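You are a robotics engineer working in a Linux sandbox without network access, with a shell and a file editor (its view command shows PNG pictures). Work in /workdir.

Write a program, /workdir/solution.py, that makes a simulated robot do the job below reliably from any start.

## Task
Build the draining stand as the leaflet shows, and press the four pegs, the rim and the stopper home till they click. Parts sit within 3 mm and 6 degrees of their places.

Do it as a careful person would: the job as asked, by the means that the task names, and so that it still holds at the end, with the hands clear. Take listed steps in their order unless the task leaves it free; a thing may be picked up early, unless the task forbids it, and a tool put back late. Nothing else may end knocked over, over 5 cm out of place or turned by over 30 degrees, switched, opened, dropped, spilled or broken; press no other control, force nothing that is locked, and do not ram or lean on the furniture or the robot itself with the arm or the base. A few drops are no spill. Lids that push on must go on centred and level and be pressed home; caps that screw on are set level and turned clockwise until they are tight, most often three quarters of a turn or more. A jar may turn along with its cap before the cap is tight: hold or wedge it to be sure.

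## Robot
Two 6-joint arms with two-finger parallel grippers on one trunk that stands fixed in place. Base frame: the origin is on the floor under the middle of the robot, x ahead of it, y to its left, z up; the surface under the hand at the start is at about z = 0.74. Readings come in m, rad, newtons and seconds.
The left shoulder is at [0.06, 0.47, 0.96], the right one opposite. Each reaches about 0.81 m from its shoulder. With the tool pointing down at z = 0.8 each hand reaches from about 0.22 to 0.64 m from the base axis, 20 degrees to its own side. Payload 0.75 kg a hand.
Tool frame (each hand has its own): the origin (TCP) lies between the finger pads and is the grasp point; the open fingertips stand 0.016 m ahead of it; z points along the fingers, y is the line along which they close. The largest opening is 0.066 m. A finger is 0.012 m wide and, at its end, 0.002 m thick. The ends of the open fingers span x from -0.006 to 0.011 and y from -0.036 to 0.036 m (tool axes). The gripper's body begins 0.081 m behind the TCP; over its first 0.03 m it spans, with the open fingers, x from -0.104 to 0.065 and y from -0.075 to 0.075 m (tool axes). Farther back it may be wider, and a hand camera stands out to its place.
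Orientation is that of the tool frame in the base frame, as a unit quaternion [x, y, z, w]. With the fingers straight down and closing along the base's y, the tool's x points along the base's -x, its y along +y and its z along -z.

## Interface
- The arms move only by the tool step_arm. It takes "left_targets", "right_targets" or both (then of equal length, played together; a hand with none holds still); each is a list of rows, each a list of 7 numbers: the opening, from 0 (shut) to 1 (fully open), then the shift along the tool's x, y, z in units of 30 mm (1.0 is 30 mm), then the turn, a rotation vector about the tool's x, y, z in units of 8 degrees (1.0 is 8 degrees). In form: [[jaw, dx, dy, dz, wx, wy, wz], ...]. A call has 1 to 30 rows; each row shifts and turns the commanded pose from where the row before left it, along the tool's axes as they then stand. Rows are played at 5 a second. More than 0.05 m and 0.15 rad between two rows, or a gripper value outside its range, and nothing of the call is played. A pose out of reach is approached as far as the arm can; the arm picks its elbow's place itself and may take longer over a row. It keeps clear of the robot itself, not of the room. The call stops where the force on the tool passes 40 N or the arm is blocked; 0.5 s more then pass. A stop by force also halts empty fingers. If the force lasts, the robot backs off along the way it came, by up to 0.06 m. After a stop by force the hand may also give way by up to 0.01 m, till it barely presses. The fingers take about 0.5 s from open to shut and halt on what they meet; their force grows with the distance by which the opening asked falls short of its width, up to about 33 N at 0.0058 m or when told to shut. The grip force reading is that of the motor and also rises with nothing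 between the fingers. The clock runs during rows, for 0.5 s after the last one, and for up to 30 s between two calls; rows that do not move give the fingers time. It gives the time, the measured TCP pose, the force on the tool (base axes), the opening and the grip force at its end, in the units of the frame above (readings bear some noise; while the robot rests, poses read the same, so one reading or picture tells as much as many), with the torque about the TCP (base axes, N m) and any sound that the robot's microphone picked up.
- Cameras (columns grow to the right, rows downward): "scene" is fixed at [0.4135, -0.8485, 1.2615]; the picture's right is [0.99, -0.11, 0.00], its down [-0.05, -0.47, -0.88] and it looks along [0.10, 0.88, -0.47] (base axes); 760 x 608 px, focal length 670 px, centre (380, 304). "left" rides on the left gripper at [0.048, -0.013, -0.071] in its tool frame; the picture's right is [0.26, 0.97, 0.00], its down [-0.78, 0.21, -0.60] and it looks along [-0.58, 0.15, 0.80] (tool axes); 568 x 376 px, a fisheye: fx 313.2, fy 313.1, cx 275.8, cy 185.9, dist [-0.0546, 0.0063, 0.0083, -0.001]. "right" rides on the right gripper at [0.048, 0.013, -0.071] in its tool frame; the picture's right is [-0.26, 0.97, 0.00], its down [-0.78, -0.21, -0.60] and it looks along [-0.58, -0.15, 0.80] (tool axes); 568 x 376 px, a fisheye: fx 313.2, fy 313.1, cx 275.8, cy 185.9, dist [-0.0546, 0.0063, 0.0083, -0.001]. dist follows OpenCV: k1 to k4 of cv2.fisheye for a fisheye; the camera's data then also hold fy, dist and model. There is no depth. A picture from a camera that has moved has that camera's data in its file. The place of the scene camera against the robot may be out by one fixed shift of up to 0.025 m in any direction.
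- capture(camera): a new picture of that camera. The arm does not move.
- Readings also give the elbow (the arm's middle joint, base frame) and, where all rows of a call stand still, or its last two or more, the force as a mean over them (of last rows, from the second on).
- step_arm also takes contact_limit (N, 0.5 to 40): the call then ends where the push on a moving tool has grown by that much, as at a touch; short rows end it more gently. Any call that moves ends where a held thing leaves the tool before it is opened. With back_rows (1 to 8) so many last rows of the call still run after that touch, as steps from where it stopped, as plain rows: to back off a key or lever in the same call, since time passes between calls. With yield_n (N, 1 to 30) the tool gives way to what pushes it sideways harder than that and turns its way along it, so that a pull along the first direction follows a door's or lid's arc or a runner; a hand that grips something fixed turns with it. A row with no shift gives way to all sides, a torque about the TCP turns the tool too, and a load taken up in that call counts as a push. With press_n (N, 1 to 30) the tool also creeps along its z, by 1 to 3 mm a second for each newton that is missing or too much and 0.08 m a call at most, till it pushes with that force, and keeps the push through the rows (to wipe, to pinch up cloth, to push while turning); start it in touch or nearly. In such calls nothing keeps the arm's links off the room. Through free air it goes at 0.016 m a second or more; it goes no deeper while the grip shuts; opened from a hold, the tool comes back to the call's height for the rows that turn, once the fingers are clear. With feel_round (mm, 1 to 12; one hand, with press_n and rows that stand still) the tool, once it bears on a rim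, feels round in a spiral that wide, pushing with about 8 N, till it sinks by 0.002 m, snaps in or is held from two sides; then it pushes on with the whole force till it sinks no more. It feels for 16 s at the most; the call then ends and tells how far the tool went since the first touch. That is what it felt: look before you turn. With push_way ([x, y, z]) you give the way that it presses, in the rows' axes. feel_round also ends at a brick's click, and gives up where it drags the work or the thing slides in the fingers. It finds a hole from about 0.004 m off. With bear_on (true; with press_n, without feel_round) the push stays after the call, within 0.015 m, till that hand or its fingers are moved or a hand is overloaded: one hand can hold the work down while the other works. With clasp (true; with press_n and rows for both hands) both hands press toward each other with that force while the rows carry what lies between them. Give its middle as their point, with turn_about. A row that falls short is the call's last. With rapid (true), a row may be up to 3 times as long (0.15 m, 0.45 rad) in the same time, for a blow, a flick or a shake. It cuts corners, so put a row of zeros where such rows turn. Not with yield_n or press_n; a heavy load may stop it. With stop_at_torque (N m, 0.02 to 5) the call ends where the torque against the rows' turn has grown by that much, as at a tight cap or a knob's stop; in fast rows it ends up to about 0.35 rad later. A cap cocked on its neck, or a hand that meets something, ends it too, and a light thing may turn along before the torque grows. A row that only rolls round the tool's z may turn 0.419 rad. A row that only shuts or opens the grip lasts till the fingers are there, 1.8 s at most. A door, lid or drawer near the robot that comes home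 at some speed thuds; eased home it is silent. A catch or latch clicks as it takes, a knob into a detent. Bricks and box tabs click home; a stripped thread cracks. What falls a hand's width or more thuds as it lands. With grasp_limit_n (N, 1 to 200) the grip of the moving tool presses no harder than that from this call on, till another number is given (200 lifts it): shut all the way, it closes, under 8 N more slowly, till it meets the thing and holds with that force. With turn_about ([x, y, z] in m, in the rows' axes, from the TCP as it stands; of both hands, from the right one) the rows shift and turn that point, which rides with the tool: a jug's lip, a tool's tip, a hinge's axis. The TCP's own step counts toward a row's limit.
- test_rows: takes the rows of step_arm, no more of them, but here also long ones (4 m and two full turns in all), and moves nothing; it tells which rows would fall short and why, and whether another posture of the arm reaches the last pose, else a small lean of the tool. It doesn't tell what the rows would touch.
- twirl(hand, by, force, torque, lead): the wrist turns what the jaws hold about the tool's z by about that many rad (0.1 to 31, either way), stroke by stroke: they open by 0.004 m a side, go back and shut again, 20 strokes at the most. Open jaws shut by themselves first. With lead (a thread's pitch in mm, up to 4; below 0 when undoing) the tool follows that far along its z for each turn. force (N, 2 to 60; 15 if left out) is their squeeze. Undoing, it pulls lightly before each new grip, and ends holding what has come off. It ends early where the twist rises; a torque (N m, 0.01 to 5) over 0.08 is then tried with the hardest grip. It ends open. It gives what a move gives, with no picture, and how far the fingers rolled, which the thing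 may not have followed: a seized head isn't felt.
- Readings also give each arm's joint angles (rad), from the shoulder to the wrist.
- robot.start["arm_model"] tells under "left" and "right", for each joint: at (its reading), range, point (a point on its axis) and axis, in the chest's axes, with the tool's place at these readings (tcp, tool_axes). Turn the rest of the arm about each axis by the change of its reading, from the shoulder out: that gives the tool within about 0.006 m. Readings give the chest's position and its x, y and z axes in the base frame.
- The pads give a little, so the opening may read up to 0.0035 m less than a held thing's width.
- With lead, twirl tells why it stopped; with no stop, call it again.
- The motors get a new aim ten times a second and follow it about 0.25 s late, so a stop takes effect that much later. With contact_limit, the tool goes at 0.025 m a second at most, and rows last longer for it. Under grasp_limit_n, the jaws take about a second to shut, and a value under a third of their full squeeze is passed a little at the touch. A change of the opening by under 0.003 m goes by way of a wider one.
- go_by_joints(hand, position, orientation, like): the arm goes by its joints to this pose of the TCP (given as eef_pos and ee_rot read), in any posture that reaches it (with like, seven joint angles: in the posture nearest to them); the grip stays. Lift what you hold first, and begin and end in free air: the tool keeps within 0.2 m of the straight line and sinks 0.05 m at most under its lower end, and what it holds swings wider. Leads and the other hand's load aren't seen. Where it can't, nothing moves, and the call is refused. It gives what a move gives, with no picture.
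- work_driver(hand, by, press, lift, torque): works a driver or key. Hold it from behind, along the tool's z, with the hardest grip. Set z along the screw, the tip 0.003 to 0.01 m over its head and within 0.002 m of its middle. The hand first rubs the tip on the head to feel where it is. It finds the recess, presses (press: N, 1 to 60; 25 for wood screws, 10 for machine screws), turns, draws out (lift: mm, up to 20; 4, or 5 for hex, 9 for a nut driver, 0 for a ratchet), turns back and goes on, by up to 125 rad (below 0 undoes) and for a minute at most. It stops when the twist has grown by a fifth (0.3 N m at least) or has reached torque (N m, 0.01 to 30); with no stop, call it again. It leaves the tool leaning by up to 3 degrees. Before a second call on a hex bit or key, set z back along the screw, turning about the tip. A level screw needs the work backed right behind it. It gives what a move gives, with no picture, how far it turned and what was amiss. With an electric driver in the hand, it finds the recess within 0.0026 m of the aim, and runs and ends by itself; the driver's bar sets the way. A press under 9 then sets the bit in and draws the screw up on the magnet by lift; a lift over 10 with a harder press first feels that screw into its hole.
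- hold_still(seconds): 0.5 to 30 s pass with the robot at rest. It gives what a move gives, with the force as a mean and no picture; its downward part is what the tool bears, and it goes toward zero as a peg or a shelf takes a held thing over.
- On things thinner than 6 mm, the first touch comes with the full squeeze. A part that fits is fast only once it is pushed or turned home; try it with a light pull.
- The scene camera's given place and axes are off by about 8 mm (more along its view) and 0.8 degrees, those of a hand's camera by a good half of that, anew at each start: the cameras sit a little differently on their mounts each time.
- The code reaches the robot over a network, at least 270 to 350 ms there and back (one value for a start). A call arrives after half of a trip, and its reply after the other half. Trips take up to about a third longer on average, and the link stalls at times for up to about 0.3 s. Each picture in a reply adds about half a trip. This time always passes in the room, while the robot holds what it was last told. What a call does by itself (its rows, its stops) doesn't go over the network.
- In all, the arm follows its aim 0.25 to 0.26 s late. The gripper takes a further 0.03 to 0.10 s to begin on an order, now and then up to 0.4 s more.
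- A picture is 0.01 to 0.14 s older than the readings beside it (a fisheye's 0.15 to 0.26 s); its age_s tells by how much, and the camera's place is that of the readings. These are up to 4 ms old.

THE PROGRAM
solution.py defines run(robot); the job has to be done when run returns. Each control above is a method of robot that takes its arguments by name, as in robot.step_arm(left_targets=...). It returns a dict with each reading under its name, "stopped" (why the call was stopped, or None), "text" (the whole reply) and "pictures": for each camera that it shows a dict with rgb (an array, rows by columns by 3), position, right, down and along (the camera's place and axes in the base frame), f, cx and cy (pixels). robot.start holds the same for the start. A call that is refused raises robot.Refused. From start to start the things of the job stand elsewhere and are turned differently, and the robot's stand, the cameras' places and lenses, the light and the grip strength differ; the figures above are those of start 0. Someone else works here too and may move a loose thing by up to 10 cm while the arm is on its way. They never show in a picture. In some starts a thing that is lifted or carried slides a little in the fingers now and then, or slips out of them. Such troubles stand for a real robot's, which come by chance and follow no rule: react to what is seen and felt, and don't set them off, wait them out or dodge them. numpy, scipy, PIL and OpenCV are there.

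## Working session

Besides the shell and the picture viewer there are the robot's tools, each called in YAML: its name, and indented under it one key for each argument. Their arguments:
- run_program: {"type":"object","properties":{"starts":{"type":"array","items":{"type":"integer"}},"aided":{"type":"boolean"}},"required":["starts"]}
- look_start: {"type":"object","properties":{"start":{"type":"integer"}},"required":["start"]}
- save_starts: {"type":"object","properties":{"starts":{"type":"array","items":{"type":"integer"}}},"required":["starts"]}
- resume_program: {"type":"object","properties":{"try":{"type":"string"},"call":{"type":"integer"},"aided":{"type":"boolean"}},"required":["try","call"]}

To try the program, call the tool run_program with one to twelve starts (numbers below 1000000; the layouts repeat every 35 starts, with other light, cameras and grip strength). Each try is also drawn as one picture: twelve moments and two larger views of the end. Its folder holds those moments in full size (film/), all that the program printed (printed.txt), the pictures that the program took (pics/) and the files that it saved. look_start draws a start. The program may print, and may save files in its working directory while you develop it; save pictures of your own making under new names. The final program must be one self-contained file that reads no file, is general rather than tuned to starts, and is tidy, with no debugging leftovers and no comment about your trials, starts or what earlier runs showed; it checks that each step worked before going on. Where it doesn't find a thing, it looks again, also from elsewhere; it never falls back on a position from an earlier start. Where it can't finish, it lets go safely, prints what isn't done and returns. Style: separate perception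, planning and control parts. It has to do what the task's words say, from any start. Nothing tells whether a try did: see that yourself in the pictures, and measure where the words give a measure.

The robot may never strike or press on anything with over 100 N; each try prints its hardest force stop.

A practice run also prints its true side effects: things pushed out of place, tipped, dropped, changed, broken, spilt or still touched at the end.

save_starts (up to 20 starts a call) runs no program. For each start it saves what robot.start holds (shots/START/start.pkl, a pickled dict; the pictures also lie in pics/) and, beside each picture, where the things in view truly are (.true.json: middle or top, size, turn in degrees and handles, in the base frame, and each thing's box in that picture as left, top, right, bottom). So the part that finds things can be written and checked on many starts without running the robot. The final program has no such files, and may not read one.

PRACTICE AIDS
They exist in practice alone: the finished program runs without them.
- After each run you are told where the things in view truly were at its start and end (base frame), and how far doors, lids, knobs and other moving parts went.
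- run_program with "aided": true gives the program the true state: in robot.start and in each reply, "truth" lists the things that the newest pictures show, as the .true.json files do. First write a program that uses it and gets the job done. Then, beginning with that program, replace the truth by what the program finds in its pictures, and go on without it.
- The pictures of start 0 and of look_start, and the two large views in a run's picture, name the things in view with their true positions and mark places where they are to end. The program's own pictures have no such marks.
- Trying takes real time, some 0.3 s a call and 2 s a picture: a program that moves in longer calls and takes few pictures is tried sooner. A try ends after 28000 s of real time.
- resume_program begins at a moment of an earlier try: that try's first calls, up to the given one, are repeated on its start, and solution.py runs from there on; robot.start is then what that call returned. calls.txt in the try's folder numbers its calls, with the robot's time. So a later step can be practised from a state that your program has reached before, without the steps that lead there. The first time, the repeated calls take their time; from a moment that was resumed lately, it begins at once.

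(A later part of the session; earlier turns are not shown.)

```bash
cd /workdir && ls -la . src dev runs && wc -l src/*.py dev/*.py
```

```text
.:
total 56
drwxr-xr-x  9 agent agent 4096 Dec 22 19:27 .
drwxr-xr-x 22 root  root  4096 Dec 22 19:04 ..
drwxr-xr-x  3 agent agent 4096 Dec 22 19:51 dev
-rw-r--r--  1 agent agent  378 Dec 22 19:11 leaf.py
-rw-r--r--  1 agent agent  448 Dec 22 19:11 mont.py
drwxr-xr-x  2 agent agent 4096 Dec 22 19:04 pics
drwxr-xr-x  8 agent agent 4096 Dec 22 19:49 runs
drwxr-xr-x 37 agent agent 4096 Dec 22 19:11 shots
-rw-r--r--  1 agent agent 1076 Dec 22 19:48 solution.py
drwxr-xr-x  2 agent agent 4096 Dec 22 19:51 src
drwxr-xr-x  3 agent agent 4096 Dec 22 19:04 start0
-rw-r--r--  1 agent agent  607 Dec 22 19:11 tr.py
drwxr-xr-x  2 agent agent 4096 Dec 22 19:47 v

dev:
total 108
drwxr-xr-x 3 agent agent  4096 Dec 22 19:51 .
drwxr-xr-x 9 agent agent  4096 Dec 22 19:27 ..
-rw-r--r-- 1 agent agent   902 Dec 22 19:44 G.pkl
drwxr-xr-x 2 agent agent  4096 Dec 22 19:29 __pycache__
-rw-r--r-- 1 agent agent  3020 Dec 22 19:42 ba.py
-rw-r--r-- 1 agent agent 22554 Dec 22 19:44 cams.pkl
-rw-r--r-- 1 agent agent  2030 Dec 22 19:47 em.py
-rw-r--r-- 1 agent agent  1330 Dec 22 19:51 fr.py
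-rw-r--r-- 1 agent agent   591 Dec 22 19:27 g1.py
-rw-r--r-- 1 agent agent   704 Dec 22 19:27 g2.py
-rw-r--r-- 1 agent agent   969 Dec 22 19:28 g3.py
-rw-r--r-- 1 agent agent   794 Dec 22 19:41 g4.py
-rw-r--r-- 1 agent agent   416 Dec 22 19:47 g5.py
-rw-r--r-- 1 agent agent  1126 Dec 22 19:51 g6.py
-rw-r--r-- 1 agent agent  4149 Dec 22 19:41 geo.py
-rw-r--r-- 1 agent agent  2271 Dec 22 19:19 k0.py
-rw-r--r-- 1 agent agent  1931 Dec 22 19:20 lib0.py
-rw-r--r-- 1 agent agent  5144 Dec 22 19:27 poses5.pkl
-rw-r--r-- 1 agent agent   733 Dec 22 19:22 sheet.py
-rw-r--r-- 1 agent agent  2711 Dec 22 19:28 vis.py

runs:
total 32
drwxr-xr-x 8 agent agent 4096 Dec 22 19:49 .
drwxr-xr-x 9 agent agent 4096 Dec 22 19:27 ..
drwxr-xr-x 3 agent agent 4096 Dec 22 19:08 002_start1
drwxr-xr-x 4 agent agent 4096 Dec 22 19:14 004_start0
drwxr-xr-x 4 agent agent 4096 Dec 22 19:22 005_start8
drwxr-xr-x 4 agent agent 4096 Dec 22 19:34 006_start15
drwxr-xr-x 4 agent agent 4096 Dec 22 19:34 006_start8
drwxr-xr-x 4 agent agent 4096 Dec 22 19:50 007_start15

src:
total 44
drwxr-xr-x 2 agent agent  4096 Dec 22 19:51 .
drwxr-xr-x 9 agent agent  4096 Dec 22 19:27 ..
-rw-r--r-- 1 agent agent  2414 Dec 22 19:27 a_geometry.py
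-rw-r--r-- 1 agent agent 10692 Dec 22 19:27 b_shapes.py
-rw-r--r-- 1 agent agent  1049 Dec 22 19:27 c_parts.py
-rw-r--r-- 1 agent agent  8575 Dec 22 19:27 d_camera.py
-rw-r--r-- 1 agent agent  3294 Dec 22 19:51 e_kinematics.py
   92 src/a_geometry.py
  232 src/b_shapes.py
   15 src/c_parts.py
  169 src/d_camera.py
   61 src/e_kinematics.py
   45 dev/ba.py
   32 dev/em.py
   22 dev/fr.py
   12 dev/g1.py
   11 dev/g2.py
   13 dev/g3.py
   12 dev/g4.py
    8 dev/g5.py
   20 dev/g6.py
   52 dev/geo.py
   43 dev/k0.py
   37 dev/lib0.py
   11 dev/sheet.py
   45 dev/vis.py
  932 total
```

```bash
cd /workdir && cat src/a_geometry.py src/b_shapes.py
```

```text
import itertools
from dataclasses import dataclass, field

import cv2
import numpy as np
from scipy.spatial.transform import Rotation

# ======================================================================================
# Geometry. Poses are 4 x 4 matrices in the base frame; lengths are in m, angles in rad.
# ======================================================================================

MM = 0.001
DEG = np.pi / 180
EX, EY, EZ = np.eye(3)


def unit(v):
    v = np.asarray(v, float)
    return v / np.maximum(np.linalg.norm(v, axis=-1, keepdims=True), 1e-12)


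def norm(v):
    return float(np.linalg.norm(v))


def skew(v):
    return np.array([[0, -v[2], v[1]], [v[2], 0, -v[0]], [-v[1], v[0], 0]])


def turn(vector):
    """The rotation matrix of a rotation vector."""
    return cv2.Rodrigues(np.asarray(vector, float))[0]


def turn_of(rotation):
    """The rotation vector of a rotation matrix."""
    return Rotation.from_matrix(rotation).as_rotvec()


def turn_between(a, b):
    """The smallest rotation that takes direction a to direction b."""
    a, b = unit(a), unit(b)
    axis = np.cross(a, b)
    if norm(axis) < 1e-9:
        axis = np.cross(a, EX if abs(a[0]) < 0.9 else EY)
    return turn(unit(axis) * np.arctan2(norm(np.cross(a, b)), a @ b))


def pose(position=(0, 0, 0), rotation=None):
    matrix = np.eye(4)
    matrix[:3, 3] = position
    if rotation is not None:
        matrix[:3, :3] = rotation
    return matrix


def flat_pose(x, y, z, yaw=0.0):
    return pose((x, y, z), turn(EZ * yaw))


def inverse(matrix):
    return pose(-matrix[:3, :3].T @ matrix[:3, 3], matrix[:3, :3].T)


def carry(matrix, points):
    return np.asarray(points) @ matrix[:3, :3].T + matrix[:3, 3]


def shifted(matrix, shift):
    return pose(matrix[:3, 3] + shift, matrix[:3, :3])


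def nudged(matrix, step):
    """A pose shifted by step[:3] and turned about its own origin by step[3:] (outer axes)."""
    return pose(matrix[:3, 3] + step[:3], turn(step[3:]) @ matrix[:3, :3])


def difference(a, b):
    """The step that nudges pose b onto pose a."""
    return np.r_[a[:3, 3] - b[:3, 3], turn_of(a[:3, :3] @ b[:3, :3].T)]


def yaw_of(matrix):
    return float(np.arctan2(matrix[1, 0], matrix[0, 0]))


def angle_between(a, b):
    return float(np.arccos(np.clip(unit(a) @ unit(b), -1, 1)))


def wrap(angle, period=2 * np.pi):
    return (angle + period / 2) % period - period / 2
from a_geometry import *  # DEV
# ======================================================================================
# Shapes: the edges that a thing shows to a camera, and the room that it takes up.
# ======================================================================================

GREEN, WOOD, BROWN, WHITE, BLACK, BLUE, STEEL = range(7)
OUTLINE, CREASE = range(2)      # a colour against any other; a bright face against a darker one


@dataclass
class Edges:
    """Samples of edges: place, tangent and the way to the side that has the colour (or is brighter)."""
    point: np.ndarray
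    tangent: np.ndarray
    inward: np.ndarray
    colour: np.ndarray
    kind: np.ndarray
    weight: np.ndarray
    label: np.ndarray  # DEV

    @staticmethod
    def of(point, tangent, inward, colour, kind, weight=1.0, label=0):
        n = len(point)
        return Edges(point, np.broadcast_to(tangent, (n, 3)), np.broadcast_to(inward, (n, 3)),
                     np.full(n, colour), np.full(n, kind), np.full(n, weight), np.full(n, label))

    @staticmethod
    def join(pieces):
        return Edges(*(np.concatenate(column) for column in zip(*(vars(p).values() for p in pieces))))

    def __getitem__(self, chosen):
        return Edges(*(column[chosen] for column in vars(self).values()))


def circle_plan(x, y, count):
    angle = (np.arange(count) + 0.5) * 2 * np.pi / count
    outward = np.c_[np.cos(angle), np.sin(angle), np.zeros(count)]
    return np.tile([x, y, 0.0], (count, 1)), outward


def rectangle_plan(x, y, half_x, half_y, spacing, radius=0.0):
    """Points round a rectangle with rounded corners, counter-clockwise, and their outward normals."""
    points, normals = [], []
    for quarter in range(4):
        spin = turn(EZ * quarter * np.pi / 2)
        a, b = (half_x, half_y) if quarter % 2 == 0 else (half_y, half_x)
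        count = max(4, int(2 * (b - radius) / spacing))
        along = ((np.arange(count) + 0.5) / count * 2 - 1) * (b - radius)
        side = [(a, t, 0) for t in along]
        out = [EX] * count
        steps = int(np.ceil(2 * radius / spacing))
        for angle in (np.arange(steps) + 0.5) / max(steps, 1) * np.pi / 2:
            out.append((np.cos(angle), np.sin(angle), 0))
            side.append((a - radius + radius * out[-1][0], b - radius + radius * out[-1][1], 0))
        points.append(np.array(side) @ spin.T)
        normals.append(np.array(out) @ spin.T)
    return np.vstack(points) + (x, y, 0), np.vstack(normals)


class Sweep:
    """A profile of (outward offset, height) corners, counter-clockwise, swept round a plan.

    creases maps a corner to the weight of its edge where both of its faces show.
    """

    def __init__(self, plan, profile, colour, creases=None, weight=1.0, outline=True, label=0):
        self.centre, self.outward = plan
        self.profile = np.array(profile, float) * MM
        self.colour, self.creases, self.weight, self.outline = colour, creases or {}, weight, outline
        self.label = label  # DEV
        self.tangent = np.cross(EZ, self.outward)
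        self.rings = self.centre + self.profile[:, 0, None, None] * self.outward + self.profile[:, 1, None, None] * EZ
        step = unit(np.diff(self.profile, axis=0))
        self.along = step[:, 0, None, None] * self.outward + step[:, 1, None, None] * EZ
        self.normals = step[:, 1, None, None] * self.outward - step[:, 0, None, None] * EZ
        self.convex = step[:-1, 0] * step[1:, 1] - step[:-1, 1] * step[1:, 0] > 0
        self.brighter_after = step[1:, 0] < step[:-1, 0]
        self.round = bool(np.ptp(self.centre, axis=0).max() < 1e-9)

    def edges(self, eye):
        facing = np.sum(unit(eye - self.rings[:-1]) * self.normals, axis=2)
        pieces = []
        for k in np.flatnonzero(self.convex) + 1:
            ring, before, after = self.rings[k], facing[k - 1], facing[k]
            rim = (before > 0) != (after > 0)
            if self.outline:
                inward = -(self.normals[k - 1] + self.normals[k])
                pieces.append(Edges.of(ring[rim], self.tangent[rim], inward[rim], self.colour, OUTLINE, self.weight, self.label + k))
            if k in self.creases:
                shown = (before > 0.12) & (after > 0.12)
                if not self.outline:
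                    shown |= rim
                bright = self.along[k] if self.brighter_after[k - 1] else -self.along[k - 1]
                pieces.append(Edges.of(ring[shown], self.tangent[shown], bright[shown], self.colour, CREASE,
                                       self.creases[k], self.label + 50 + k))
        if self.round and self.outline:
            pieces += self.flanks(eye)
        return pieces

    def flanks(self, eye):
        """The straight outlines of the outer walls of a round thing."""
        offset = eye - self.centre[0]
        bearing, distance = np.arctan2(offset[1], offset[0]), max(norm(offset[:2]), 1e-9)
        pieces = []
        for (r0, z0), (r1, z1) in zip(self.profile[:-1], self.profile[1:]):
            if z1 - z0 < 3 * MM:
                continue
            cosine = (r0 + (r1 - r0) * (offset[2] - z0) / (z1 - z0)) / distance
            if abs(cosine) > 0.98:
                continue
            count = max(3, int((z1 - z0) / (2 * MM)))
            t = ((np.arange(count) + 0.5) / count)[:, None]
            for side in (1, -1):
                out = turn(EZ * (bearing + side * np.arccos(cosine)))[:, 0]
                low, high = self.centre[0] + r0 * out + z0 * EZ, self.centre[0] + r1 * out + z1 * EZ
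                pieces.append(Edges.of(low + t * (high - low), unit(high - low), -out, self.colour, OUTLINE, self.weight, self.label + 99))
        return pieces


class Hole:
    """The mouth of a dark hole in a level face."""

    def __init__(self, x, y, z, radius, colour, weight=1.0, label=0):
        centre, self.outward = circle_plan(x, y, 16)
        self.ring = centre + radius * self.outward + z * EZ
        self.colour, self.weight = colour, weight
        self.label = label  # DEV

    def edges(self, eye):
        if unit(eye - self.ring[0])[2] < 0.25:
            return []
        return [Edges.of(self.ring, np.cross(EZ, self.outward), self.outward, self.colour, CREASE, self.weight, self.label)]


class Wire:
    """A round wire along a line of points."""

    def __init__(self, line, radius, colour):
        self.line, self.radius, self.colour = line, radius, colour
        self.tangent = unit(np.gradient(line, axis=0))

    def edges(self, eye):
        across = np.cross(self.tangent, unit(eye - self.line))
        clear = np.linalg.norm(across, axis=1) > 0.15
        across = unit(across[clear])
        return [Edges.of(self.line[clear] + side * self.radius * across, self.tangent[clear], -side * across,
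                         self.colour, OUTLINE) for side in (1, -1)]


class Block:
    """A solid box with its faces along the axes."""

    def __init__(self, low, high):
        self.low, self.high = np.array(low, float), np.array(high, float)

    def cuts(self, eye, points, grown):
        way = points - eye
        way = np.where(np.abs(way) < 1e-9, 1e-9, way)
        a, b = (self.low - grown - eye) / way, (self.high + grown - eye) / way
        return np.maximum(np.minimum(a, b).max(axis=1), 0) < np.minimum(np.maximum(a, b).min(axis=1), 1)

    def distance(self, points):
        beyond = np.maximum(self.low - points, points - self.high)
        return np.linalg.norm(np.maximum(beyond, 0), axis=-1) + np.minimum(beyond.max(axis=-1), 0)


class Tube:
    """A solid tube, or with no bore a rod, along z."""

    def __init__(self, x, y, bore, radius, low, high):
        self.centre, self.bore, self.radius, self.low, self.high = np.array([x, y]), bore, radius, low, high

    def cuts(self, eye, points, grown):
        way = points - eye
        rise = np.where(np.abs(way[:, 2]) < 1e-9, 1e-9, way[:, 2])
        a, b = (self.low - grown - eye[2]) / rise, (self.high + grown - eye[2]) / rise
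        first, last = np.maximum(np.minimum(a, b), 0), np.minimum(np.maximum(a, b), 1)
        start, flat = eye[:2] - self.centre, way[:, :2]
        nearest = np.clip(-(flat @ start) / np.maximum(np.sum(flat ** 2, axis=1), 1e-12), first, last)
        off = [np.linalg.norm(start + t[:, None] * flat, axis=1) for t in (nearest, first, last)]
        return (first < last) & (off[0] < self.radius + grown) & (np.maximum(off[1], off[2]) > self.bore - grown)

    def distance(self, points):
        off = np.linalg.norm(points[..., :2] - self.centre, axis=-1)
        across = np.maximum(off - self.radius, self.bore - off) if self.bore else off - self.radius
        along = np.maximum(self.low - points[..., 2], points[..., 2] - self.high)
        return np.hypot(np.maximum(across, 0), np.maximum(along, 0)) + np.minimum(np.maximum(across, along), 0)


class Beads:
    """A row of solid balls."""

    def __init__(self, centres, radius):
        self.centres, self.radius = centres, radius

    def cuts(self, eye, points, grown):
        way, to_balls = points - eye, self.centres - eye
        length2 = np.sum(way ** 2, axis=1)[:, None]
        dots = way @ to_balls.T
        t = np.clip(dots / length2, 0, 1)
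        gap2 = np.sum(to_balls ** 2, axis=1) - 2 * t * dots + t * t * length2
        return gap2.min(axis=1) < (self.radius + grown) ** 2

    def distance(self, points):
        gap2 = np.sum(points ** 2, axis=-1)[..., None] - 2 * points @ self.centres.T + np.sum(self.centres ** 2, axis=1)
        return np.sqrt(np.maximum(gap2.min(axis=-1), 0)) - self.radius


class Shape:
    """A thing in its own frame: the origin is in the middle of its foot, z is up."""

    def __init__(self, name, drawing, solids, low, high, shading=()):
        self.name, self.drawing, self.solids = name, drawing, solids
        self.low, self.high = np.array(low, float), np.array(high, float)
        self.middle = (self.low + self.high) / 2
        self.bounds = Block(self.low, self.high)

    def edges(self, eye):
        """The edges that show from a point in the thing's frame."""
        found = Edges.join([piece for element in self.drawing for piece in element.edges(eye)])
        return found[~self.hides(eye, found.point + 1.5 * MM * unit(eye - found.point), -0.6 * MM)]

    def hides(self, eye, points, grown):
        hidden = np.zeros(len(points), bool)
        near = np.flatnonzero(self.bounds.cuts(eye, points, grown))
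        if len(near):
            for solid in self.solids:
                hidden[near] |= solid.cuts(eye, points[near], grown)
        return hidden

    def distance(self, points):
        return np.min([solid.distance(points) for solid in self.solids], axis=0)
```

```bash
cd /workdir && cat src/d_camera.py src/e_kinematics.py src/c_parts.py
```

```text
from b_shapes import *  # DEV
# ======================================================================================
# Perception, part 1: pictures, colours and edges.
# ======================================================================================


def ramp(value, low, high):
    return np.clip((value - low) / (high - low), 0, 1)


class Picture:
    """One picture of a hand's camera, with its lens, its colour maps and the place of the camera."""

    def __init__(self, data):
        self.rgb = np.asarray(data["rgb"])
        self.focal = np.array([data["f"], data.get("fy", data["f"])])
        self.centre = np.array([data["cx"], data["cy"]]) - PIXEL_ORIGIN
        self.dist = np.array(data["dist"]) if "dist" in data else None
        axes = np.array([data["right"], data["down"], data["along"]]).T
        self.told = pose(data["position"], Rotation.from_matrix(axes).as_matrix())
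        self.pose = self.told.copy()
        self.height, self.width = self.rgb.shape[:2]
        self.smooth = cv2.GaussianBlur(self.rgb.astype(np.float32), (0, 0), 0.7)
        self.blocked = np.zeros((self.height, self.width), np.uint8)
        self.colours = self.classify(np.zeros(2))

    def chroma(self):
        logs = np.log(cv2.GaussianBlur(self.smooth, (0, 0), 0.8) + 6)
        return logs[..., 0] - logs[..., 1], logs[..., 2] - logs[..., 1]

    def classify(self, cast):
        """How well each pixel fits each colour, from 0 to 1."""
        red, blue = self.chroma()
        red, blue = red - cast[0], blue - cast[1]
        bright = self.smooth.max(axis=2)
        top = np.percentile(bright[::4, ::4], 75)
        grey = ramp(np.hypot(red, blue), 0.30, 0.18)
        maps = {
            GREEN: ramp(-np.maximum(red, blue), 0.12, 0.32),
            WOOD: ramp(red - blue, 0.22, 0.40) * ramp(red, -0.12, -0.02) * ramp(red, 0.55, 0.40),
            BROWN: ramp(red, 0.18, 0.34),
            WHITE: ramp(np.abs(red - blue), 0.42, 0.28) * ramp(np.abs(red + blue), 0.45, 0.3) * ramp(bright, 0.4 * top, 0.65 * top),
            BLACK: ramp(bright, 0.5 * top, 0.25 * top) * ramp(blue - red, 0.55, 0.3),
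            BLUE: ramp(blue - red, 0.22, 0.42),
            STEEL: np.maximum(grey, 0.5),
        }
        return np.dstack([maps[c] for c in range(len(maps))]).astype(np.float32)

    def pixels(self, points):
        """Where points, given in the camera's frame, show."""
        if self.dist is None:
            return points[:, :2] / np.maximum(points[:, 2:], 1e-6) * self.focal + self.centre
        off = np.maximum(np.hypot(points[:, 0], points[:, 1]), 1e-12)
        angle = np.arctan2(off, points[:, 2])
        return points[:, :2] * (self.bend(angle) / off)[:, None] * self.focal + self.centre

    def bend(self, angle):
        square = np.minimum(angle, 1.4) ** 2
        k = self.dist
        return angle * (1 + square * (k[0] + square * (k[1] + square * (k[2] + square * k[3]))))

    def project(self, points):
        return self.pixels(carry(inverse(self.pose), np.atleast_2d(points)))

    def sights(self, pixels):
        """The lines of sight of pixels, in the camera's frame."""
        flat = (np.atleast_2d(pixels) - self.centre) / self.focal
        if self.dist is None:
            return unit(np.c_[flat, np.ones(len(flat))])
        off = np.maximum(np.linalg.norm(flat, axis=1), 1e-9)
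        table = np.linspace(0, 1.4, 400)
        angle = np.interp(off, self.bend(table), table)
        return np.c_[flat * (np.sin(angle) / off)[:, None], np.cos(angle)]

    def on_level(self, pixels, z):
        """Where the lines of sight of pixels meet the level plane at height z."""
        ways = self.sights(pixels) @ self.pose[:3, :3].T
        return self.pose[:3, 3] + ways * ((z - self.pose[2, 3]) / np.minimum(ways[:, 2], -1e-3))[:, None]

    def open_at(self, pixels, border=3):
        """Which pixels lie in the picture and not behind the fingers."""
        column, row = np.rint(np.clip(pixels, -1, 1e4)).astype(int).T
        inside = (column >= border) & (column < self.width - border) & (row >= border) & (row < self.height - border)
        inside[inside] = self.blocked[row[inside], column[inside]] == 0
        return inside

    @staticmethod
    def sample(image, pixels):
        pixels = pixels.astype(np.float32)
        if pixels.ndim == 2:
            return Picture.sample(image, pixels[:, None])[:, 0]
        return cv2.remap(image, pixels, None, cv2.INTER_LINEAR, borderMode=cv2.BORDER_REPLICATE)

    def find_edges(self, pixels, normals, edges, reach):
        """Along each normal, the offset (px) of the best edge of the right kind, and its strength."""
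        stride = 0.5 if reach <= 6 else 1.0
        side, half = int(2.5 / stride), int(1 / stride)
        offsets = np.arange(-int(reach / stride) - side - 1, int(reach / stride) + side + 2) * stride
        places = pixels[:, None] + offsets[None, :, None] * normals[:, None]
        along = normals[:, None, ::-1] * (1, -1)
        rgb = sum(self.sample(self.smooth, places + k * along) for k in (-1, 0, 1)) / 3
        own = np.zeros(places.shape[:2], np.float32)
        for colour in np.unique(edges.colour):
            rows = edges.colour == colour
            own[rows] = self.sample(np.ascontiguousarray(self.colours[..., colour]), places[rows])

        def at(values, shift):
            return values[:, side + shift:len(offsets) - side + shift]

        fall = at(rgb, -half) - at(rgb, half)
        level = 25 + 0.5 * (at(rgb, -half) + at(rgb, half)).max(axis=2)
        brighter = fall.mean(axis=2) * 1.7
        bright_kind = (edges.kind == CREASE) | (edges.colour == WHITE) | (edges.colour == STEEL)
        steep = np.where(bright_kind[:, None], np.maximum(brighter, 0), np.linalg.norm(fall, axis=2))
        gate = at(own, -side) * np.where(bright_kind[:, None], 1, ramp(at(own, -side) - at(own, side), 0.1, 0.6))
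        peak = (steep[:, 1:-1] >= steep[:, :-2]) & (steep[:, 1:-1] > steep[:, 2:])
        contrast = (steep / level)[:, 1:-1]
        strength = peak * gate[:, 1:-1] * ramp(contrast, 0.04, 0.2)
        centres = offsets[side + 1:-side - 1]
        best = np.argmax(strength * (0.5 + np.minimum(contrast, 0.8)) / (1 + (centres / reach) ** 2), axis=1)
        rows = np.arange(len(pixels))
        a, b, c = (steep[rows, best + k] for k in range(3))
        found = centres[best] + stride * 0.5 * (a - c) / np.minimum(a - 2 * b + c, -1e-6) * peak[rows, best]
        return found, strength[rows, best] * self.open_at(pixels + found[:, None] * normals, 2)


PIXEL_ORIGIN = 0.5


@dataclass
class Trace:
    """The edges of one thing as they should show in one picture, and where they were found."""
    edges: Edges
    points: np.ndarray          # base frame
    pixels: np.ndarray
    normals: np.ndarray
    slope: np.ndarray           # px along the normal for each m that the point moves
    offset: np.ndarray = None
    strength: np.ndarray = None

    def agreement(self, within=1.2):
        """The share of the edges that were found where they should be."""
        weight = self.edges.weight
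        return float(np.sum(weight * ramp(self.strength, 0.1, 0.5) * (np.abs(self.offset) < within)) / max(weight.sum(), 1e-9))


def trace(picture, shape, place, others=(), reach=None):
    """Lays a thing's edges over a picture; others are the (shape, pose) pairs that may hide it."""
    eye = picture.pose[:3, 3]
    edges = shape.edges(carry(inverse(place), eye))
    points = carry(place, edges.point)
    keep = picture.open_at(picture.project(points))
    for other, other_place in others:
        shown = np.flatnonzero(keep)
        if len(shown):
            back = inverse(other_place)
            drawn_in = points[shown] + 4 * MM * unit(eye - points[shown])
            keep[shown] = ~other.hides(carry(back, eye), carry(back, drawn_in), 1 * MM)
    edges, points = edges[keep], points[keep]
    pixels = picture.project(points)
    jacobian = np.stack([(picture.project(points + 1e-5 * axis) - pixels) / 1e-5 for axis in np.eye(3)], axis=2)
    along = unit(np.einsum("nij,nj->ni", jacobian, edges.tangent @ place[:3, :3].T))
    normals = along[:, ::-1] * (1, -1)
    slope = np.einsum("ni,nij->nj", normals, jacobian)
    flip = np.where(np.sum(slope * (edges.inward @ place[:3, :3].T), axis=1) > 0, -1.0, 1.0)[:, None]
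    result = Trace(edges, points, pixels, normals * flip, slope * flip, np.zeros(len(points)), np.zeros(len(points)))
    if reach and len(points):
        result.offset, result.strength = picture.find_edges(pixels, result.normals, edges, reach)
    return result
from a_geometry import *  # DEV
# ======================================================================================
# The arm's kinematics, and how its true place differs from its readings.
# ======================================================================================

MOVING_JOINTS = [0, 1, 3, 4, 5, 6]


def about_z(angle):
    c, s, one, zero = np.cos(angle), np.sin(angle), np.ones_like(angle), np.zeros_like(angle)
    return np.stack([c, -s, zero, s, c, zero, zero, zero, one], axis=-1).reshape(np.shape(angle) + (3, 3))


def about_y(angle):
    c, s, one, zero = np.cos(angle), np.sin(angle), np.ones_like(angle), np.zeros_like(angle)
    return np.stack([c, zero, s, zero, one, zero, -s, zero, c], axis=-1).reshape(np.shape(angle) + (3, 3))


class Chain:
    """A waist, a shoulder, an elbow and a spherical wrist, measured from the robot's arm model."""

    def __init__(self, model, chest):
        angles, points, axes = (np.array(model[key], float)[MOVING_JOINTS] for key in ("at", "point", "axis"))
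        self.limits = np.array(model["range"], float)[MOVING_JOINTS]
        self.sense = np.sign(axes[0, 2])
        self.shoulder = points[1] + chest
        upper = points[2] - points[1]
        self.upper, self.fore, self.hand = norm(upper), norm(points[4] - points[2]), norm(model["tcp"] - points[4])
        self.crook = np.arctan2(upper @ about_z(self.sense * angles[0])[:, 0], upper[2]) - angles[1]

    def links(self, joints):
        """The elbow, the wrist and the tool's pose."""
        waist = about_z(self.sense * joints[0])
        forearm = waist @ about_y(joints[1] + joints[2])
        elbow = self.shoulder + self.upper * (waist @ about_y(joints[1] + self.crook))[:, 2]
        wrist = elbow + self.fore * forearm[:, 2]
        tool = forearm @ about_z(self.sense * joints[3]) @ about_y(joints[4]) @ about_z(self.sense * joints[5])
        return elbow, wrist, pose(wrist + self.hand * tool[:, 2], tool)

    def forward(self, joints):
        return self.links(joints)[2]

    def backward(self, tools):
        """The joints for one pose or many (elbow up, wrist bent down); NaN where they are out of reach."""
        way = tools[..., :3, 3] - self.hand * tools[..., :3, 2] - self.shoulder
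        span = np.linalg.norm(way, axis=-1)
        cosine = (span ** 2 - self.upper ** 2 - self.fore ** 2) / (2 * self.upper * self.fore)
        bend = np.arccos(np.where(np.abs(cosine) <= 1, cosine, np.nan))
        waist = np.arctan2(way[..., 1], way[..., 0])
        lift = np.arctan2(np.hypot(way[..., 0], way[..., 1]), way[..., 2]) \
            - np.arctan2(self.fore * np.sin(bend), self.upper + self.fore * np.cos(bend))
        rest = np.swapaxes(about_z(waist) @ about_y(lift + bend), -1, -2) @ tools[..., :3, :3]
        roll = np.arctan2(rest[..., 1, 2], rest[..., 0, 2])
        pitch = np.arccos(np.clip(rest[..., 2, 2], -1, 1))
        spin = np.arctan2(rest[..., 2, 1], -rest[..., 2, 0])
        return np.stack([self.sense * waist, lift - self.crook, bend + self.crook,
                         self.sense * roll, pitch, self.sense * spin], axis=-1)

    def jacobian(self, joints):
        here = self.forward(joints)
        return np.array([difference(self.forward(joints + 1e-5 * axis), here) for axis in np.eye(6)]).T / 1e-5
from b_shapes import *  # DEV
def block_drawing(x, y, half_x, half_y, low, high, colour, spacing=2.5 * MM, weight=1.0, label=0):
    profile = [(-3, low / MM), (0, low / MM), (0, high / MM), (-3, high / MM)]
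    return Sweep(rectangle_plan(x, y, half_x, half_y, spacing), profile, colour, {2: 0.6 * weight}, weight, label=label)
def make_bar(name, half_width, height, holes, colour):
    drawing = [block_drawing(0, 0, 0.102, half_width, 0, height, colour)]
    drawing += [Hole(x, 0, height, radius, colour, label=100*(i+1)) for i,(x, radius) in enumerate(holes)]
    low, high = (-0.102, -half_width, 0), (0.102, half_width, height)
    return Shape(name, drawing, [Block(low, high)], low, high)
RAIL = make_bar("rail", 0.011, 0.018, [], WOOD)
BAR = make_bar("bar", 0.014, 0.020, [], BROWN)
def make_base():
    drawing=[Sweep(rectangle_plan(0,0,.145,.1,3*MM,.012),[(-5,0),(0,0),(0,20),(-1,22),(-4,22),(-5,20),(-5,5)],WHITE)]
    return Shape('base',drawing,[Block((-.143,-.098,0),(.143,.098,.005))],(-.145,-.1,0),(.145,.1,.022))
BASE=make_base()
```

```bash
cd /workdir && cat dev/geo.py dev/lib0.py dev/vis.py dev/sheet.py; cat tr.py
```

```text
from vis import *
# adjustable geometry, in mm
G=dict(
 mat=dict(x0=320,x1=635,y0=-385,y1=412),
 hh=dict(x=550,y=295,hx=50,hy=105,wall=30,h=22,floor=4),
 ph=dict(x=585,y=-264.5,hx=22,hy=99.5,h=22),
 base=dict(hx=145,hy=100,rad=12,wall=17,floor=6,t=4,sx0=-124,sx1=60,y1=68,y2=-2,y3=-63,sr=4,sh=20,cx=106,cy=43,cr=32.5,cb=29.5,ch=22,ox=106,oy=-55,orad=7,ob=4.5,oh=20),
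 hoop=dict(half=36,r=4,top=92),
 peg=dict(r=6,cr=7,c0=86,c1=97),
 rail=dict(hr=5,er=4.7,e=92,p=28,hx=102,hy=11,h=18),
 bar=dict(hr=6.8,er=4.7,e=92,p=44,hx=102,hy=14,h=20),
)
def blk(x,y,hx,hy,z0,z1,col,sp=2.5,w=1,label=0,n=None):
    return Sweep(rectangle_plan(x*MM,y*MM,hx*MM,hy*MM,sp*MM),[(-3,z0),(0,z0),(0,z1),(-3,z1)],col,{2:.6*w},w,label=label)
def B_(x,y,hx,hy,z0,z1): return Block(np.array([x-hx,y-hy,z0])*MM,np.array([x+hx,y+hy,z1])*MM)
def rnd(x,y,prof,col,cre=None,n=32,w=1,outline=True,label=0): return Sweep(circle_plan(x*MM,y*MM,n),prof,col,cre,w,outline,label)
def T_(x,y,b,r,z0,z1): return Tube(*(np.array([x,y,b,r,z0,z1])*MM))
def build(G):
    S={}
    m=G['mat']; a=((m['x0']+m['x1'])/2,(m['y0']+m['y1'])/2,(m['x1']-m['x0'])/2,(m['y1']-m['y0'])/2,-12,0)
    S['mat']=Shape('mat',[blk(*a,BLUE,6.3)],[B_(*a)],B_(*a).low,B_(*a).high)
    h=G['hh']; w=h['wall']/2
    ws=[(h['x']+s*(h['hx']-w),h['y'],w,h['hy'],0,h['h']) for s in(1,-1)]; a=(h['x'],h['y'],h['hx'],h['hy'],0,h['h'])
    S['hh']=Shape('hh',[blk(*k,WOOD,3.3) for k in ws],[B_(*k) for k in ws]+[B_(h['x'],h['y'],h['hx'],h['hy'],0,h['floor'])],B_(*a).low,B_(*a).high)
    h=G['ph']; a=(h['x'],h['y'],h['hx'],h['hy'],0,h['h'])
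    S['ph']=Shape('ph',[blk(*a,WOOD,3.3)],[B_(*a)],B_(*a).low,B_(*a).high)
    b=G['base']; H=b['wall']; t=b['t']
    dr=[Sweep(rectangle_plan(0,0,b['hx']*MM,b['hy']*MM,3.1*MM,b['rad']*MM),[(-5,0),(-b.get('under',0),0),(0,H-2),(-1,H),(-t,H)],WHITE,label=0)]
    so=[B_(0,0,b['hx']-3,b['hy']-3,0,b['floor'])]+[B_(s*(b['hx']-t/2),0,t/2,b['hy']-5,0,H-.5) for s in(1,-1)]+[B_(0,s*(b['hy']-t/2),b['hx']-5,t/2,0,H-.5) for s in(1,-1)]
    k=1
    for x,y in [(b[i],b[j]) for i in('sx0','sx1') for j in('y1','y2','y3')]+[(b['cx'],b['cy'])]:
        r=b['sr']; sh=b['sh'] if k<7 else b.get('csh',20)
        dr.append(rnd(x,y,[(r,b['floor']),(r,sh-1),(r-1,sh),(0,sh)],WHITE,{1:.5},12,outline=False,label=100*k)); so.append(T_(x,y,0,r,0,sh)); k+=1
    dr.append(rnd(b['cx'],b['cy'],[(b['cr'],b['floor']),(b['cr'],b['ch']),(b['cb'],b['ch']),(b['cb'],b['floor'])],WHITE,{1:.5,2:.5},60,outline=False,label=800)); so.append(T_(b['cx'],b['cy'],b['cb'],b['cr'],0,b['ch']))
    dr.append(Hole(b['ox']*MM,b['oy']*MM,b['oh']*MM,b['ob']*MM,WHITE,label=900)); so.append(T_(b['ox'],b['oy'],0,b['orad'],0,b['oh']-1))
    S['base']=Shape('base',dr,so,(-.145,-.1,0),(.145,.1,.022))
    h=G['hoop']; c=h['top']-h['r']-h['half']; ang=np.linspace(0,np.pi,40)[1:-1]; leg=np.linspace(1,c,20)
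    line=np.vstack([np.c_[0*leg,-h['half']+0*leg,leg],np.c_[0*ang,-h['half']*np.cos(ang),c+h['half']*np.sin(ang)],np.c_[0*leg,h['half']+0*leg,leg[::-1]]])*MM
    S['hoop']=Shape('hoop',[Wire(line,h['r']*MM,GREEN)],[Beads(line,h['r']*MM)],(-.004,-.04,0),(.004,.04,.092))
    p=G['peg']
    S['peg']=Shape('peg',[rnd(0,0,[(p['r'],0),(p['r'],p['c0'])],WOOD),rnd(0,0,[(p['r'],p['c0']),(p['cr'],p['c0']),(p['cr'],p['c1']),(p.get('tr',4),100),(0,100)],GREEN,n=20,label=100)],[T_(0,0,0,p['r'],0,100),T_(0,0,0,p['cr'],p['c0'],p['c1'])],(-.007,-.007,0),(.007,.007,.1))
    for n,col,k in(('rail',WOOD,6),('bar',BROWN,4)):
        r=G[n]; a=(0,0,r['hx'],r['hy'],0,r['h'])
        hs=[((i-(k-1)/2)*r['p'],r['hr']) for i in range(k)]+[(-r['e'],r['er']),(r['e'],r['er'])]
        S[n]=Shape(n,[blk(*a,col,2.6)]+[Hole(x*MM,0,(r['h']-r.get('hd',0))*MM,q*MM,col,label=100) for x,q in hs],[B_(*a)],B_(*a).low,B_(*a).high)
    return S
def world(S,dx=0,dy=0,bar=True):
    o=lambda x,y,z=752,yaw=-90: flat_pose((x+dx)*MM,(y+dy)*MM,z*MM,yaw*DEG)
    W=[(S[k],o(0,0,752,0)) for k in('mat','hh','ph')]+[(S['base'],o(525,15)),(S['rail'],o(365,280)),(S['rail'],o(420,280))]
    if bar: W.append((S['bar'],o(370,15)))
    W+=[(S['hoop'],o(550,205+36*i,756)) for i in range(6)]+[(S['peg'],o(585,-197-45*i,756)) for i in range(4)]
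    return W
import numpy as np, pickle
from scipy.spatial.transform import Rotation as Ro
IDX=[0,1,3,4,5,6]
def rot(v):
    return Ro.from_rotvec(v).as_matrix()
def mk(R,p):
    T=np.eye(4); T[:3,:3]=R; T[:3,3]=p; return T
def rv(R): return Ro.from_matrix(R).as_rotvec()
def pose(r,h): return mk(Ro.from_quat(r[h+'_ee_rot']).as_matrix(),r[h+'_eef_pos'])
DOWN=np.diag([-1.,1,-1])
def tool(p,yaw=0,lean=0,roll=0):
    return mk(rot([0,0,np.radians(yaw)])@rot([0,-np.radians(lean),0])@rot([np.radians(roll),0,0])@DOWN,p)
class H:
    def __init__(s,robot,h,log):
        s.r=robot;s.h=h;s.cmd=pose(robot.start,h);s.jaw=1;s.last=robot.start;s.log=log
    def rows(s,poses,jaw=None,**kw):
        if jaw is not None: s.jaw=jaw
        for k in range(0,len(poses),30):
            rows=[]
            for P in poses[k:k+30]:
                D=np.linalg.inv(s.cmd)@P
                rows.append([float(s.jaw)]+list(map(float,D[:3,3]/.03))+list(map(float,rv(D[:3,:3])/np.radians(8)))); s.cmd=P.copy()
            s.last=s.r.step_arm(**{s.h+'_targets':rows},**kw)
            s.log.append(('move',s.h,s.cmd.copy(),{k:v for k,v in s.last.items() if k not in('pictures','truth')}))
            if s.last['stopped']: print('STOP',s.last['stopped']); break
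        return s.last
    def path(s,G,step=.04,A=None):
        A=s.cmd if A is None else A
        w=rv(G[:3,:3]@A[:3,:3].T); n=int(max(1,np.ceil(np.linalg.norm(G[:3,3]-A[:3,3])/step),np.ceil(np.linalg.norm(w)/(.14*step/.04))))
        return [mk(rot(w*t)@A[:3,:3],A[:3,3]+(G[:3,3]-A[:3,3])*t) for t in np.arange(1,n+1)/n]
    def to(s,G,jaw=None,step=.04,still=2,**kw):
        return s.rows(s.path(G,step)+[G]*still,jaw,**kw)
    def meas(s): return pose(s.last,s.h)
    def shot(s,tag=''):
        c=s.r.capture(camera=s.h)
        s.log.append(('pic',s.h,tag,c['pictures'][s.h],c.get('truth'),{k:v for k,v in s.last.items() if k not in('pictures','truth')}))
        return c['pictures'][s.h]
import sys; sys.path[:0]=['/workdir/src','/workdir/dev']
import pickle
from d_camera import *
from c_parts import *
from sheet import sheet
np.set_printoptions(precision=2,suppress=True,linewidth=200)
def load(run):
    log=pickle.load(open(f'/workdir/runs/{run}/log.pkl','rb')); return [e for e in log if e[0]=='pic']
def darkmask(p):
    v=p.smooth.max(2); r,b=p.chroma()
    m=((v<75)&(np.abs(b-r)<.35)).astype(np.uint8); m=cv2.morphologyEx(m,cv2.MORPH_OPEN,np.ones((3,3)))
    n,l,st,_=cv2.connectedComponentsWithStats(m); out=np.zeros_like(m)
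    for i in range(1,n):
        if st[i,4]>3000: out[l==i]=1
    p.blocked=cv2.dilate(out,np.ones((9,9)))
def draw(p,traces,s=2,extra=None):
    im=cv2.resize(p.rgb[:,:,::-1],None,fx=s,fy=s,interpolation=cv2.INTER_CUBIC)
    for t in traces:
        for u,o,st in zip(t.pixels,t.offset,t.strength):
            c=(0,255,255) if (st>.2 and abs(o)<1.2) else (0,0,255)
            cv2.circle(im,tuple(np.rint(((u+.5)*s-.5)*8).astype(int)),max(4,int(3*s)),c,-1,cv2.LINE_AA,3)
    return im
def fitcam(p,bodies,reaches=(30,20,12,8,5,3,2,2),sig=(.01,.06)):
    P0=p.pose.copy()
    for reach in reaches:
        tr=[trace(p,s,T,[b for j,b in enumerate(bodies) if j!=i],reach) for i,(s,T) in enumerate(bodies)]
        J=np.vstack([-np.c_[t.slope,np.cross(t.points-p.pose[:3,3],t.slope)] for t in tr]); r=np.concatenate([t.offset for t in tr]); w0=np.concatenate([t.strength*t.edges.weight for t in tr])
        W=np.diag(1/np.repeat(sig,3)**2); d0=difference(p.pose,P0); x=np.zeros(6)
        for k,c in enumerate((reach,reach/2,reach/3,reach/4,reach/4)):
            w=w0/(1+((r-J@x)/max(c,.6))**2)**2/max(1,reach/3)**2
            x=np.linalg.solve(J.T@(J*w[:,None])+W,J.T@(w*r)-W@d0)
        p.pose=nudged(p.pose,x)
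    return [trace(p,s,T,[b for j,b in enumerate(bodies) if j!=i],2) for i,(s,T) in enumerate(bodies)]
def ortho(p,z,x0,x1,y0,y1,res=.0004,grid=.01):
    # picture: up = +x, right = -y
    xs=np.arange(x1,x0,-res); ys=np.arange(y1,y0,-res)
    X,Y=np.meshgrid(xs,ys,indexing='ij'); u=p.project(np.c_[X.ravel(),Y.ravel(),np.full(X.size,z)]).reshape(X.shape+(2,)).astype(np.float32)
    im=cv2.remap(p.rgb[:,:,::-1].copy(),u,None,cv2.INTER_CUBIC)
    if grid:
        for x in np.arange(np.ceil(x0/grid),x1/grid)*grid:
            for y in np.arange(np.ceil(y0/grid),y1/grid)*grid:
                cv2.circle(im,(int(round((y1-y)/res)),int(round((x1-x)/res))),1,(0,0,255),-1)
        for x in np.arange(np.ceil(x0/.05),x1/.05)*.05: cv2.putText(im,f'{x*1000:.0f}',(2,int((x1-x)/res)+4),0,.45,(255,0,255),1)
        for y in np.arange(np.ceil(y0/.05),y1/.05)*.05: cv2.putText(im,f'{y*1000:.0f}',(int((y1-y)/res)-12,14),0,.45,(255,0,255),1)
    return im
import pickle,sys,cv2,numpy as np
def sheet(ims,out,cols=3,scale=1):
    ims=[cv2.resize(i,None,fx=scale,fy=scale,interpolation=cv2.INTER_CUBIC) if scale!=1 else i for i in ims]
    while len(ims)%cols: ims.append(np.zeros_like(ims[0]))
    cv2.imwrite(out,np.vstack([np.hstack(ims[i:i+cols]) for i in range(0,len(ims),cols)]))
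if __name__=='__main__':
    log=pickle.load(open(sys.argv[1],'rb')); pics=[e for e in log if e[0]=='pic']
    sel=eval(sys.argv[2]); ims=[]
    for i in sel:
        im=pics[i][3]['rgb'][:,:,::-1].copy(); cv2.putText(im,f'{i} {pics[i][2]}',(5,370),0,.6,(0,0,255),2); ims.append(im)
    sheet(ims,'/workdir/v/s.png',int(sys.argv[3]) if len(sys.argv)>3 else 3,float(sys.argv[4]) if len(sys.argv)>4 else 1)
import json,glob,pickle
for s in range(35):
    th={}
    for c in ['scene','left','right']:
        for t in json.load(open(f'shots/{s}/pics/000_{c}.true.json'))['things']:
            th[(t['name'],tuple(t['centre']))]=t
    d=pickle.load(open(f'shots/{s}/start.pkl','rb'))
    out=[]
    seen=set()
    for (n,c),t in th.items():
        if n in('plate hoop','glass peg'):
            if n in seen: continue
            seen.add(n)
        out.append(f"{n.split()[-1]} {c[0]*1000:.0f},{c[1]*1000:.0f},{c[2]*1000:.0f} y{t['yaw']:.0f}"+(f" T{t['tilt']}" if t['tilt'] else ''))
    print(s,' | '.join(out))
```

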